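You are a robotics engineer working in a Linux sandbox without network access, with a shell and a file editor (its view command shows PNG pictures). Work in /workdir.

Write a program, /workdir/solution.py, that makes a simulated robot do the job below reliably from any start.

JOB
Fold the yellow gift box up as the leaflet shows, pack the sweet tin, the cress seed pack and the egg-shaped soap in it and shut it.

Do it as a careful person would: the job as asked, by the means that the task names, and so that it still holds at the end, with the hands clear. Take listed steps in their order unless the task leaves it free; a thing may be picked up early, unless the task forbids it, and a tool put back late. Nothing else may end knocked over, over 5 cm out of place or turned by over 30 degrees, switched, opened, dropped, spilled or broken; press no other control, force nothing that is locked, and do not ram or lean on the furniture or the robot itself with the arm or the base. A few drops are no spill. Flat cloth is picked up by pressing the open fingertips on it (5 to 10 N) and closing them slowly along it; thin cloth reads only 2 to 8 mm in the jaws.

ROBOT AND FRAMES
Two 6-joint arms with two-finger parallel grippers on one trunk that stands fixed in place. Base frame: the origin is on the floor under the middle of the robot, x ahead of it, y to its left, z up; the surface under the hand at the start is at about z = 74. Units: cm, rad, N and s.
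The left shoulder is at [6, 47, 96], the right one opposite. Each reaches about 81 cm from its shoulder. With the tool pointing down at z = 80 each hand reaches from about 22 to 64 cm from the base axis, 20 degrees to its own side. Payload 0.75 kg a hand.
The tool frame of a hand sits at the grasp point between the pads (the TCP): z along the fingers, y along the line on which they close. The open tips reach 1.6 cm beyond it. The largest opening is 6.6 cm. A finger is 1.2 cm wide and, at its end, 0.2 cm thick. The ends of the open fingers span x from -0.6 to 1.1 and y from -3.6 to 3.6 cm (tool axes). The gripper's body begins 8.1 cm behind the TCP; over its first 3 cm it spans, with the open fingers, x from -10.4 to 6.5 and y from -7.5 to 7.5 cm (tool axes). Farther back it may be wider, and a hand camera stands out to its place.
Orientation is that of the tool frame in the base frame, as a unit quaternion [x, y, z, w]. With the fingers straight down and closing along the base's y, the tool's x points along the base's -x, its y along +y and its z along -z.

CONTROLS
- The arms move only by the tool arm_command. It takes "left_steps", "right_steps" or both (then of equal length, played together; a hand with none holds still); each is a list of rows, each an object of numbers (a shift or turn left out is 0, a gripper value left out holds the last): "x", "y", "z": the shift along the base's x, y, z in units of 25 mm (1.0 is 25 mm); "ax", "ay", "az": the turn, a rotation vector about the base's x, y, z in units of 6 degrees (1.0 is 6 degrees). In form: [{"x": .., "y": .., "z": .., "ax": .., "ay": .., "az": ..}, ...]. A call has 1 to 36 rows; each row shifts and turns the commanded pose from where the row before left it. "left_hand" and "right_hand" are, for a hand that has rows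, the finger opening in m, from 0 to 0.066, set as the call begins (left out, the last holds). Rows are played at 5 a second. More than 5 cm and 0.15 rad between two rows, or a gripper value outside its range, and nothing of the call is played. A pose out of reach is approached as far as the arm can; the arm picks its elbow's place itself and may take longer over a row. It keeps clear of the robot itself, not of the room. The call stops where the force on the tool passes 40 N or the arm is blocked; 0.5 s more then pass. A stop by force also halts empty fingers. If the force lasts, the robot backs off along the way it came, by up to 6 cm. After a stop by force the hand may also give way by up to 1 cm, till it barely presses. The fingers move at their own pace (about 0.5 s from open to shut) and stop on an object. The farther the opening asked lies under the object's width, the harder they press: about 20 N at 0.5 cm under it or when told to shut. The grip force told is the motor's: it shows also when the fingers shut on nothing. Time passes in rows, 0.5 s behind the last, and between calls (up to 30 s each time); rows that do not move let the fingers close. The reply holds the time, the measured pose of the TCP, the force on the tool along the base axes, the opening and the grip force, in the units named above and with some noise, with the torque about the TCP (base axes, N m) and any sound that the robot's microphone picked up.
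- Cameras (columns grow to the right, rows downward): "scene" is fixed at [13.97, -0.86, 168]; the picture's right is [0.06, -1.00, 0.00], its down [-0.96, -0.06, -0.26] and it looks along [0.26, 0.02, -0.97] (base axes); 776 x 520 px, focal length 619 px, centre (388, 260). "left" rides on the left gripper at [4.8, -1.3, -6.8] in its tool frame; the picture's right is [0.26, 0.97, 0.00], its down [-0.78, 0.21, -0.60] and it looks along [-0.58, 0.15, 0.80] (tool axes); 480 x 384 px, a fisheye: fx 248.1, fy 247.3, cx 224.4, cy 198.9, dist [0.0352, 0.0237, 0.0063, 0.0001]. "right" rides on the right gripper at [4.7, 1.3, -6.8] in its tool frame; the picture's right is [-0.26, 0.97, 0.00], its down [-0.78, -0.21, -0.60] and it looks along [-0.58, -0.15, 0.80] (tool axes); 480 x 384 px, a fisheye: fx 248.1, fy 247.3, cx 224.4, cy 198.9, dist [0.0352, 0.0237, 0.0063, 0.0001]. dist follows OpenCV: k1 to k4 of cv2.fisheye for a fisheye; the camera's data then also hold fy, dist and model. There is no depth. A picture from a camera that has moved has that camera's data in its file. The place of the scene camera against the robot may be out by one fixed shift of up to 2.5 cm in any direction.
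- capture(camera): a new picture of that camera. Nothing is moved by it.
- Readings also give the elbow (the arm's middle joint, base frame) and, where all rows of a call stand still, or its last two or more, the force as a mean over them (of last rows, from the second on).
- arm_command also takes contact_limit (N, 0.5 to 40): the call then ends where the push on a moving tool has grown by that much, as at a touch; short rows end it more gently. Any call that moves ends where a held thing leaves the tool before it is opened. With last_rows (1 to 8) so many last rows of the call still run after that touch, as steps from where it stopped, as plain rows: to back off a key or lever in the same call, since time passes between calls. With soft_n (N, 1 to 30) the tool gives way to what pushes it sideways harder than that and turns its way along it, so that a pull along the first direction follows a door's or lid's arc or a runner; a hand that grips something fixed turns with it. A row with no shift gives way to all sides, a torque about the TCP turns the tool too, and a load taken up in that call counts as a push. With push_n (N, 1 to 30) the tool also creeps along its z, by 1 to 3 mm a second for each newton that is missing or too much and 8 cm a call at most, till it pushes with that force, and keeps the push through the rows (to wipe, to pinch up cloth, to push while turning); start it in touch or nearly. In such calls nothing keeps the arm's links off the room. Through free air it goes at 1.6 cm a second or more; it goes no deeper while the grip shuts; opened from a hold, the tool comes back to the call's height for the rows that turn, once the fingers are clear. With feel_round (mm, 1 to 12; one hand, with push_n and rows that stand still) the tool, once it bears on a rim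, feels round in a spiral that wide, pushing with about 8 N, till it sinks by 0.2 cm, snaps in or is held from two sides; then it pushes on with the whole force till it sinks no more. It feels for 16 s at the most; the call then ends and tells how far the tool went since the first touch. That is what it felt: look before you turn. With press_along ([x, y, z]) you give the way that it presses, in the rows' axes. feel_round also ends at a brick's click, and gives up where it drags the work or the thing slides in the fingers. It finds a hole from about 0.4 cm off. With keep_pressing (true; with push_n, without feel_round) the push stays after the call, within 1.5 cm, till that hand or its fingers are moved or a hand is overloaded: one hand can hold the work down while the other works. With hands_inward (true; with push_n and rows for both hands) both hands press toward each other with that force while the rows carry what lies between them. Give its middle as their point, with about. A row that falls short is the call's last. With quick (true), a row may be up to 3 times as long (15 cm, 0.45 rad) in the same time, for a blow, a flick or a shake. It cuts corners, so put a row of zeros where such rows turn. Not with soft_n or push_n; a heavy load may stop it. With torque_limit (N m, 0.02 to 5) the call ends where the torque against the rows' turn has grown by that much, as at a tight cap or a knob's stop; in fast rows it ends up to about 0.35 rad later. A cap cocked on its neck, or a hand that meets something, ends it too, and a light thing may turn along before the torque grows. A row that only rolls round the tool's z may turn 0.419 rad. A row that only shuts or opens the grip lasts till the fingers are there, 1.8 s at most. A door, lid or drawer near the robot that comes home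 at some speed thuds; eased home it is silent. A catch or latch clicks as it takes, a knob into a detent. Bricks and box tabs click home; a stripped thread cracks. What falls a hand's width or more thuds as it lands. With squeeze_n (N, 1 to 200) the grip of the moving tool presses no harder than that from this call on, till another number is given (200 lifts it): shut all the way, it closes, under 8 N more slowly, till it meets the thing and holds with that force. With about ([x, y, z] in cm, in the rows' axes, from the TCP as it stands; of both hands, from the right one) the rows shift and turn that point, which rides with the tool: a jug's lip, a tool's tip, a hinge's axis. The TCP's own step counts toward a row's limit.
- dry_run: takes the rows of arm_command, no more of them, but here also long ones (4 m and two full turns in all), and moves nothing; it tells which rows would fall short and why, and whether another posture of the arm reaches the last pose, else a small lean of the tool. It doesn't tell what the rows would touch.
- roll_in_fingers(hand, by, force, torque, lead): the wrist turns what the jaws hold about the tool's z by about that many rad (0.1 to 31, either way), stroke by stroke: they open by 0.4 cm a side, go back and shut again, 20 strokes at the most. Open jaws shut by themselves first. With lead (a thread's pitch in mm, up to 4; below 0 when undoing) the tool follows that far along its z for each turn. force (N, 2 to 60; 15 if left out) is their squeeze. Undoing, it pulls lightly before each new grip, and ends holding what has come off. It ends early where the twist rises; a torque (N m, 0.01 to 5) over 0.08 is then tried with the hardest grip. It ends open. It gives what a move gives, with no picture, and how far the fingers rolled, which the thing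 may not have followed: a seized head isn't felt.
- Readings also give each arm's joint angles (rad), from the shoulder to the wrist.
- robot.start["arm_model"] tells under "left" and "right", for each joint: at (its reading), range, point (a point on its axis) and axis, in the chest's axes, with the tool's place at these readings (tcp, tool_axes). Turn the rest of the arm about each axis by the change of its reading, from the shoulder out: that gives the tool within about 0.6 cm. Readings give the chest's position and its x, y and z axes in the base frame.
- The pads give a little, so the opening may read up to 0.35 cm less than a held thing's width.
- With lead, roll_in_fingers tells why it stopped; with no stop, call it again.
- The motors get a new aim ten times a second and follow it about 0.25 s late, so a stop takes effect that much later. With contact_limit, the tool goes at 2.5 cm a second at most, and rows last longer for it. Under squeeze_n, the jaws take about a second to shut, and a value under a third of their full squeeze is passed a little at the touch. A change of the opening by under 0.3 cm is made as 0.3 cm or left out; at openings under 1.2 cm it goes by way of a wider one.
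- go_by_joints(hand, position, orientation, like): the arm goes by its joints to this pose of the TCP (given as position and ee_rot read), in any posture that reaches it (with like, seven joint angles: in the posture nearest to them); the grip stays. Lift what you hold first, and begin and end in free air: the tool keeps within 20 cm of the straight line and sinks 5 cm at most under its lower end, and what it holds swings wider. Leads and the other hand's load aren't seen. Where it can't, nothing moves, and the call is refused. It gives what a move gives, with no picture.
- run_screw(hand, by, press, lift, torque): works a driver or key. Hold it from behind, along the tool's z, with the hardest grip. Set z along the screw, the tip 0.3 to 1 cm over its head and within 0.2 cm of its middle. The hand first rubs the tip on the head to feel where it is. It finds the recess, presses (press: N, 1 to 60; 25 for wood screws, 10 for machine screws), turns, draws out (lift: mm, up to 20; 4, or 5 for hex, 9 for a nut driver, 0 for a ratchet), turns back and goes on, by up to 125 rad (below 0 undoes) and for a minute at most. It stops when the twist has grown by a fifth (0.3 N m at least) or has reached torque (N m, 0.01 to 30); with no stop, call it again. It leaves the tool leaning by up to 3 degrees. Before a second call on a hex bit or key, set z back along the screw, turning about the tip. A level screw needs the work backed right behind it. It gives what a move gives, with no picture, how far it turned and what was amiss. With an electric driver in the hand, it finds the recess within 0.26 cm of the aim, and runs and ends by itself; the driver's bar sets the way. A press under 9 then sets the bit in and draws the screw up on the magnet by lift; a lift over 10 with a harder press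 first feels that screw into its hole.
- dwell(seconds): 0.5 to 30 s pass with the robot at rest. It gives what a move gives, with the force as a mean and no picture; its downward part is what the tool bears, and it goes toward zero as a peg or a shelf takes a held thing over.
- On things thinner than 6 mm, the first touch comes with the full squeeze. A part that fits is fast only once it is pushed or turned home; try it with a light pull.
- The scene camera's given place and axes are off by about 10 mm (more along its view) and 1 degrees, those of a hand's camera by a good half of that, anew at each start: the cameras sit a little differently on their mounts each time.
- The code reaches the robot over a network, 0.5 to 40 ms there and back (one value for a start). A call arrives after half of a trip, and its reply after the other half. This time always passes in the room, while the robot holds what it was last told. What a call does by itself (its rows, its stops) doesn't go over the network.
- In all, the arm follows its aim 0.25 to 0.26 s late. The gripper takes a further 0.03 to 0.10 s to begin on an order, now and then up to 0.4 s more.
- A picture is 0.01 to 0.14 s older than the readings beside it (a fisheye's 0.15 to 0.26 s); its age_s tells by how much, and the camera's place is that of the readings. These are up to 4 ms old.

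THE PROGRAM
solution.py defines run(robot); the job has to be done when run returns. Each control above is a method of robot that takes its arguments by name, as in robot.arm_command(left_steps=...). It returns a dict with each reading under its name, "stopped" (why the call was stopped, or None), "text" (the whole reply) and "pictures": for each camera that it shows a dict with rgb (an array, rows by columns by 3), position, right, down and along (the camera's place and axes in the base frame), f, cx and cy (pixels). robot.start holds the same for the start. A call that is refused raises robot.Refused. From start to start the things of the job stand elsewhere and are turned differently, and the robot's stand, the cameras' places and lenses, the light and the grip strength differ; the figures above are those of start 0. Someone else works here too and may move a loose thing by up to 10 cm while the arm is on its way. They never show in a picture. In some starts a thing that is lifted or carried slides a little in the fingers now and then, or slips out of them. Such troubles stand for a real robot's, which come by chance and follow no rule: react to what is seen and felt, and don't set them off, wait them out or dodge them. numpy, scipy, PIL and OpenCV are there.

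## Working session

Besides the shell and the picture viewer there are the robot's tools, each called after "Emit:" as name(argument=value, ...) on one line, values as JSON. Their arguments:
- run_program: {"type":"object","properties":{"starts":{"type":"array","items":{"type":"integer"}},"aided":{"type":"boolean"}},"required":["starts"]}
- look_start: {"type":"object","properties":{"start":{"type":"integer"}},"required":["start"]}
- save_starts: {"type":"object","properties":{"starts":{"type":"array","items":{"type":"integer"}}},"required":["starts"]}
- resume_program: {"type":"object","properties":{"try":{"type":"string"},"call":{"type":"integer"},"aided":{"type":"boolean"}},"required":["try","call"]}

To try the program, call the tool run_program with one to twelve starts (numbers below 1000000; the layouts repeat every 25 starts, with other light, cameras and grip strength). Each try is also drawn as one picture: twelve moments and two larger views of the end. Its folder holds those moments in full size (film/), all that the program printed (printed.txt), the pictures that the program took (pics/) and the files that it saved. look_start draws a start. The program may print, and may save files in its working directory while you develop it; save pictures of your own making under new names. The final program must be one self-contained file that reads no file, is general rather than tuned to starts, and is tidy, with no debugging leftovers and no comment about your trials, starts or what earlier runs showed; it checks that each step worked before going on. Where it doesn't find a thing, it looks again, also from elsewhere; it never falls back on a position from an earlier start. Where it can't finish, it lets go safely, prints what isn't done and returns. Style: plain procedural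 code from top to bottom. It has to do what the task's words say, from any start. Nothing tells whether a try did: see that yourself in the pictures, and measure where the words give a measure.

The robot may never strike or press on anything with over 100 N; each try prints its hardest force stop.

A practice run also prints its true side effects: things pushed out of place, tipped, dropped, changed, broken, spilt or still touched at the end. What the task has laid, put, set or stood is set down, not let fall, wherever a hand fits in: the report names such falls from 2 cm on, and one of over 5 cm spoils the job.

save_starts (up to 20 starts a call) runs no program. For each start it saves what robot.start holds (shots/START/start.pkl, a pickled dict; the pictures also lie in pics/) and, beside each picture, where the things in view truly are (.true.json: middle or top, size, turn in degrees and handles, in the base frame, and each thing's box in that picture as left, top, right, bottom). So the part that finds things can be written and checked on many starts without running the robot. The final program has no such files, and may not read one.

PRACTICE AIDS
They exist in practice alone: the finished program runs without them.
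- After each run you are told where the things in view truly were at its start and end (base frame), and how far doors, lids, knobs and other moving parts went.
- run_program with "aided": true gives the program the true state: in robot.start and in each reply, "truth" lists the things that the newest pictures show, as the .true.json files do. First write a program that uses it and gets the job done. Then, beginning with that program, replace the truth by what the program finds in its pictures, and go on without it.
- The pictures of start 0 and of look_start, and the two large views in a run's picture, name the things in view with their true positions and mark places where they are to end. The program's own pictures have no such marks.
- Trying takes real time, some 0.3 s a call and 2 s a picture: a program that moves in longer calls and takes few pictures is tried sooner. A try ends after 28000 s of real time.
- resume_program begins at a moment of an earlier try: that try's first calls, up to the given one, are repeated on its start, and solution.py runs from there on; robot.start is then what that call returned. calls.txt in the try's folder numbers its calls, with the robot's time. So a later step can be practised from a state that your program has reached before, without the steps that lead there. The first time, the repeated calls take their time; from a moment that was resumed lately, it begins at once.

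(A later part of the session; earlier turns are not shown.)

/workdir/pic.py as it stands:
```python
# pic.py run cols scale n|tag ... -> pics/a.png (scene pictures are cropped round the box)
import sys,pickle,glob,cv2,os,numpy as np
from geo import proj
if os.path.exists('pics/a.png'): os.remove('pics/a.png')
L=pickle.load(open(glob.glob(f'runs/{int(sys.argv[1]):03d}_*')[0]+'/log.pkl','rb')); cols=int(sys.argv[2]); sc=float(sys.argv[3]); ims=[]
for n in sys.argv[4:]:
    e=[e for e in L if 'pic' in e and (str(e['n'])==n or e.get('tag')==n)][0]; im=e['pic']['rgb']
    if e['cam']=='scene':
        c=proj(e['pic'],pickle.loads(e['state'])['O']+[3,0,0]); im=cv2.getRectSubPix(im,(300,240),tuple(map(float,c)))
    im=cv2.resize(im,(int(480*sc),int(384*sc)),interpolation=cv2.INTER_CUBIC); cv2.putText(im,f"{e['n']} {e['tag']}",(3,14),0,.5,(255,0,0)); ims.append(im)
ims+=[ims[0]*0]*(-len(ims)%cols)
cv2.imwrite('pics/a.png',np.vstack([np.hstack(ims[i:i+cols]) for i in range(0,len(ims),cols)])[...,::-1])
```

View /workdir/pics/a.png

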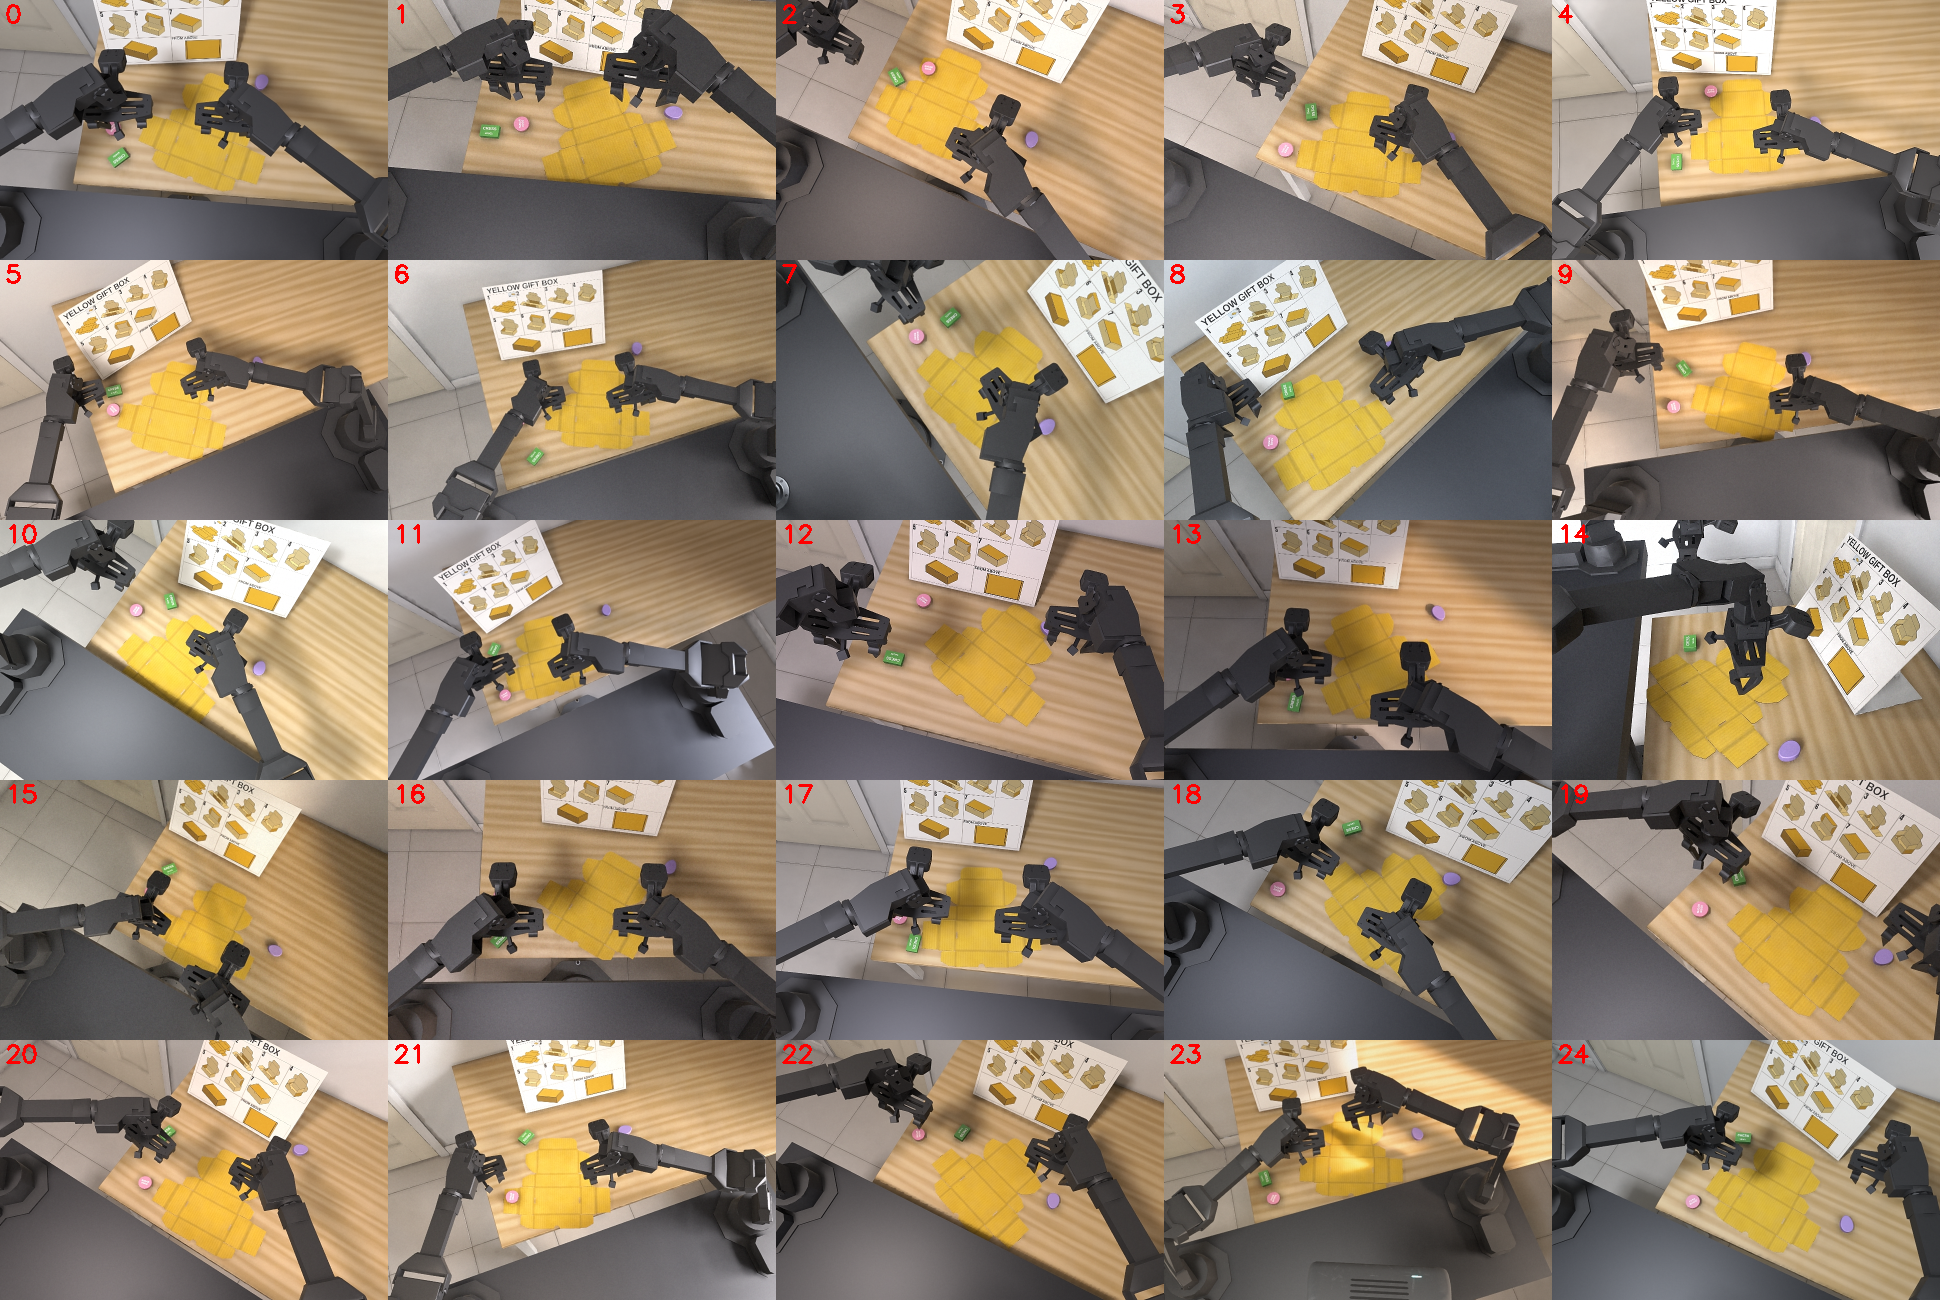

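```bash
cd /workdir; python3 pic.py 37 3 1 244 252 282; cp pics/a.png pics/b.png; cat > t15.py <<'E'
import json,glob,pickle,numpy as np,cv2
from geo import *; from kin import rz
np.set_printoptions(precision=2,suppress=True,linewidth=200)
def truth(s):
    T={}
    for f in glob.glob(f'shots/{s}/pics/*.true.json'):
        d=json.load(open(f))
        for t in (d if isinstance(d,list) else d.get('things',d)): T[t['name']]=t
    return T
if __name__=='__main__':
  ims=[]
  for s in (1,9,10,13,14,15,23,24):
    st=pickle.load(open(f'shots/{s}/start.pkl','rb'))
    row=[]
    for c in ('scene','left','right'):
        a=st['pictures'][c]['rgb'].astype(np.float32); f=np.log((a[...,1]+12)/(a[...,2]+12))
        v=cv2.applyColorMap(np.clip(f/1.6*255,0,255).astype(np.uint8),cv2.COLORMAP_TURBO)
        if c!='scene': row.append(cv2.resize(a.astype(np.uint8)[...,::-1],(240,192),interpolation=cv2.INTER_AREA))
        row.append(cv2.resize(v,(288 if c=='scene' else 240,192),interpolation=cv2.INTER_AREA))
    ims.append(np.hstack(row))
  cv2.imwrite('pics/a.png',np.vstack(ims))
E
python3 t15.py
```

```text
(no output)
```

View /workdir/pics/b.png

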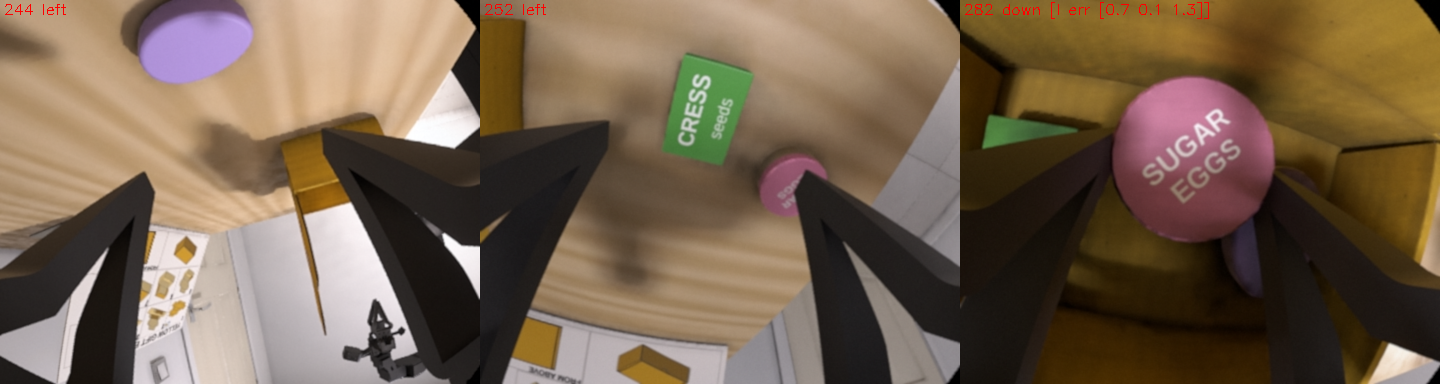

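View /workdir/pics/a.png

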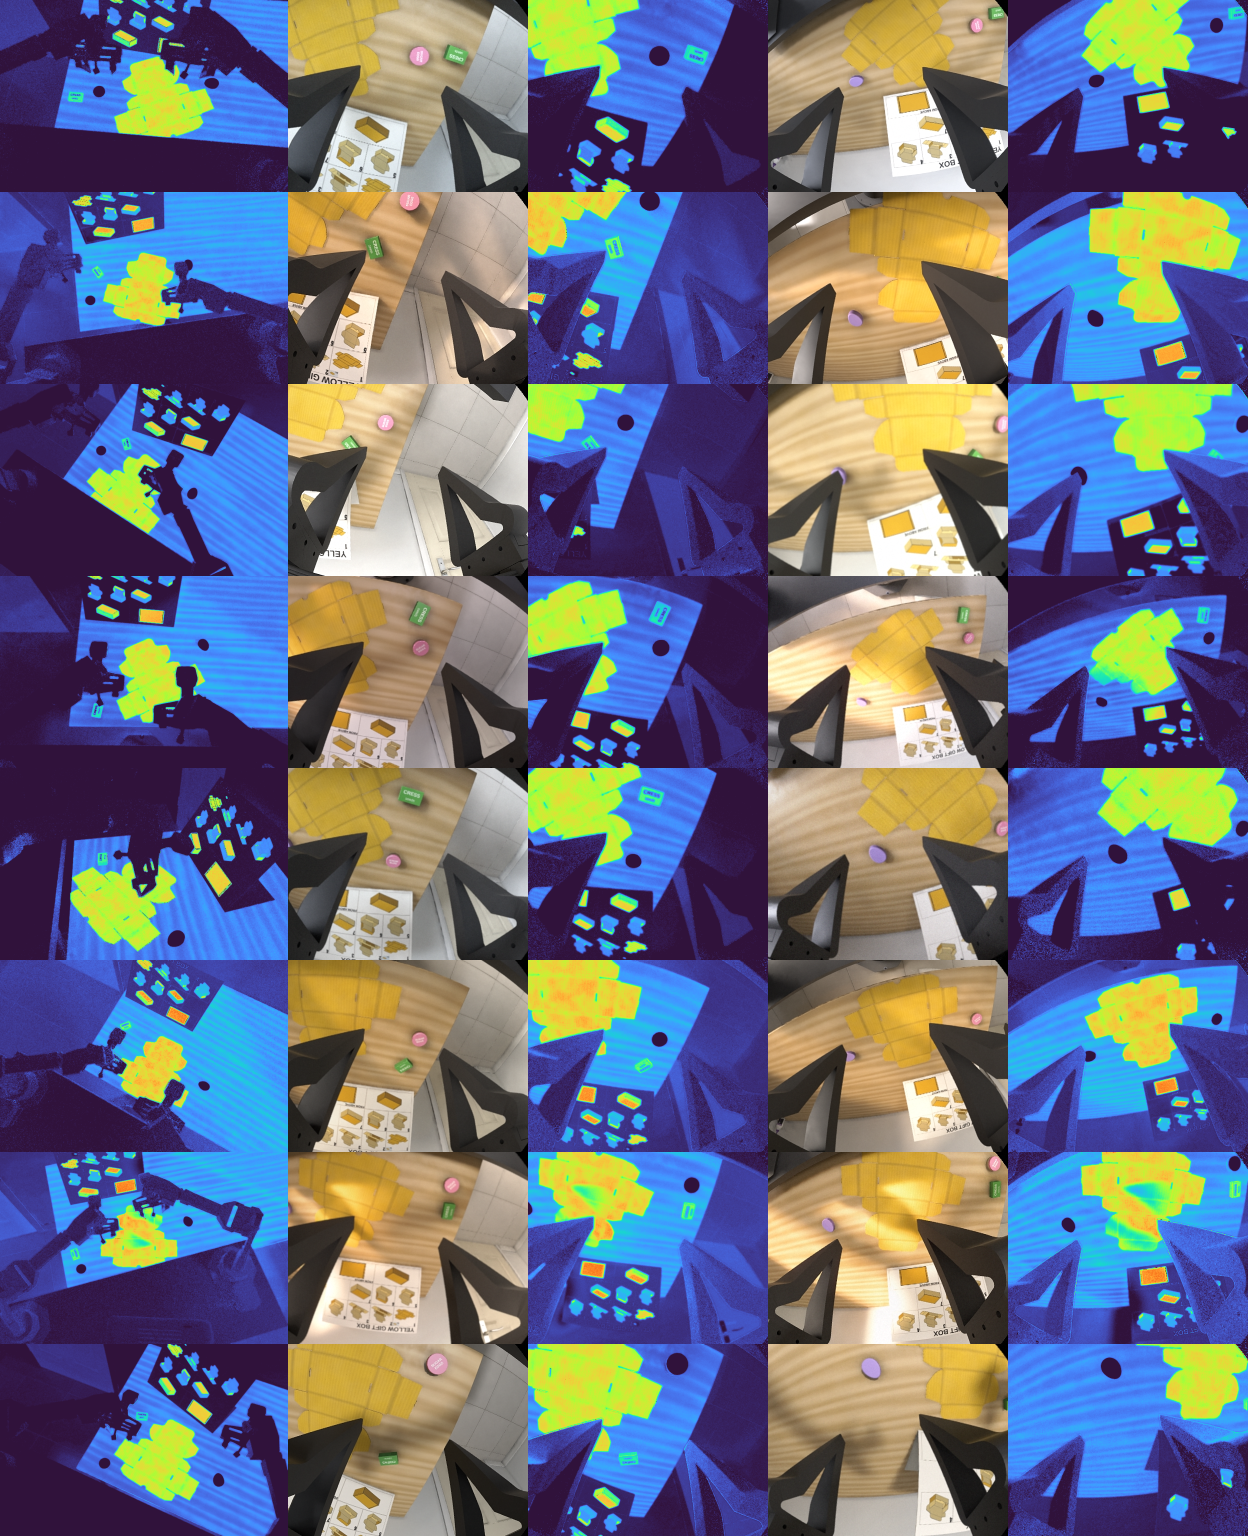

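```bash
cd /workdir && ls
```

```text
fit.pkl
geo.py
kin.py
log.pkl
mk.py
mock.py
mos.py
pic.py
pics
runs
shots
solution.py
src
start0
t1.py
t10.py
t11.py
t12.py
t13.py
t14.py
t15.py
t2.py
t3.py
t4.py
t5.py
t6.py
t7.py
t8.py
t9.py
tips.py
view.py
```

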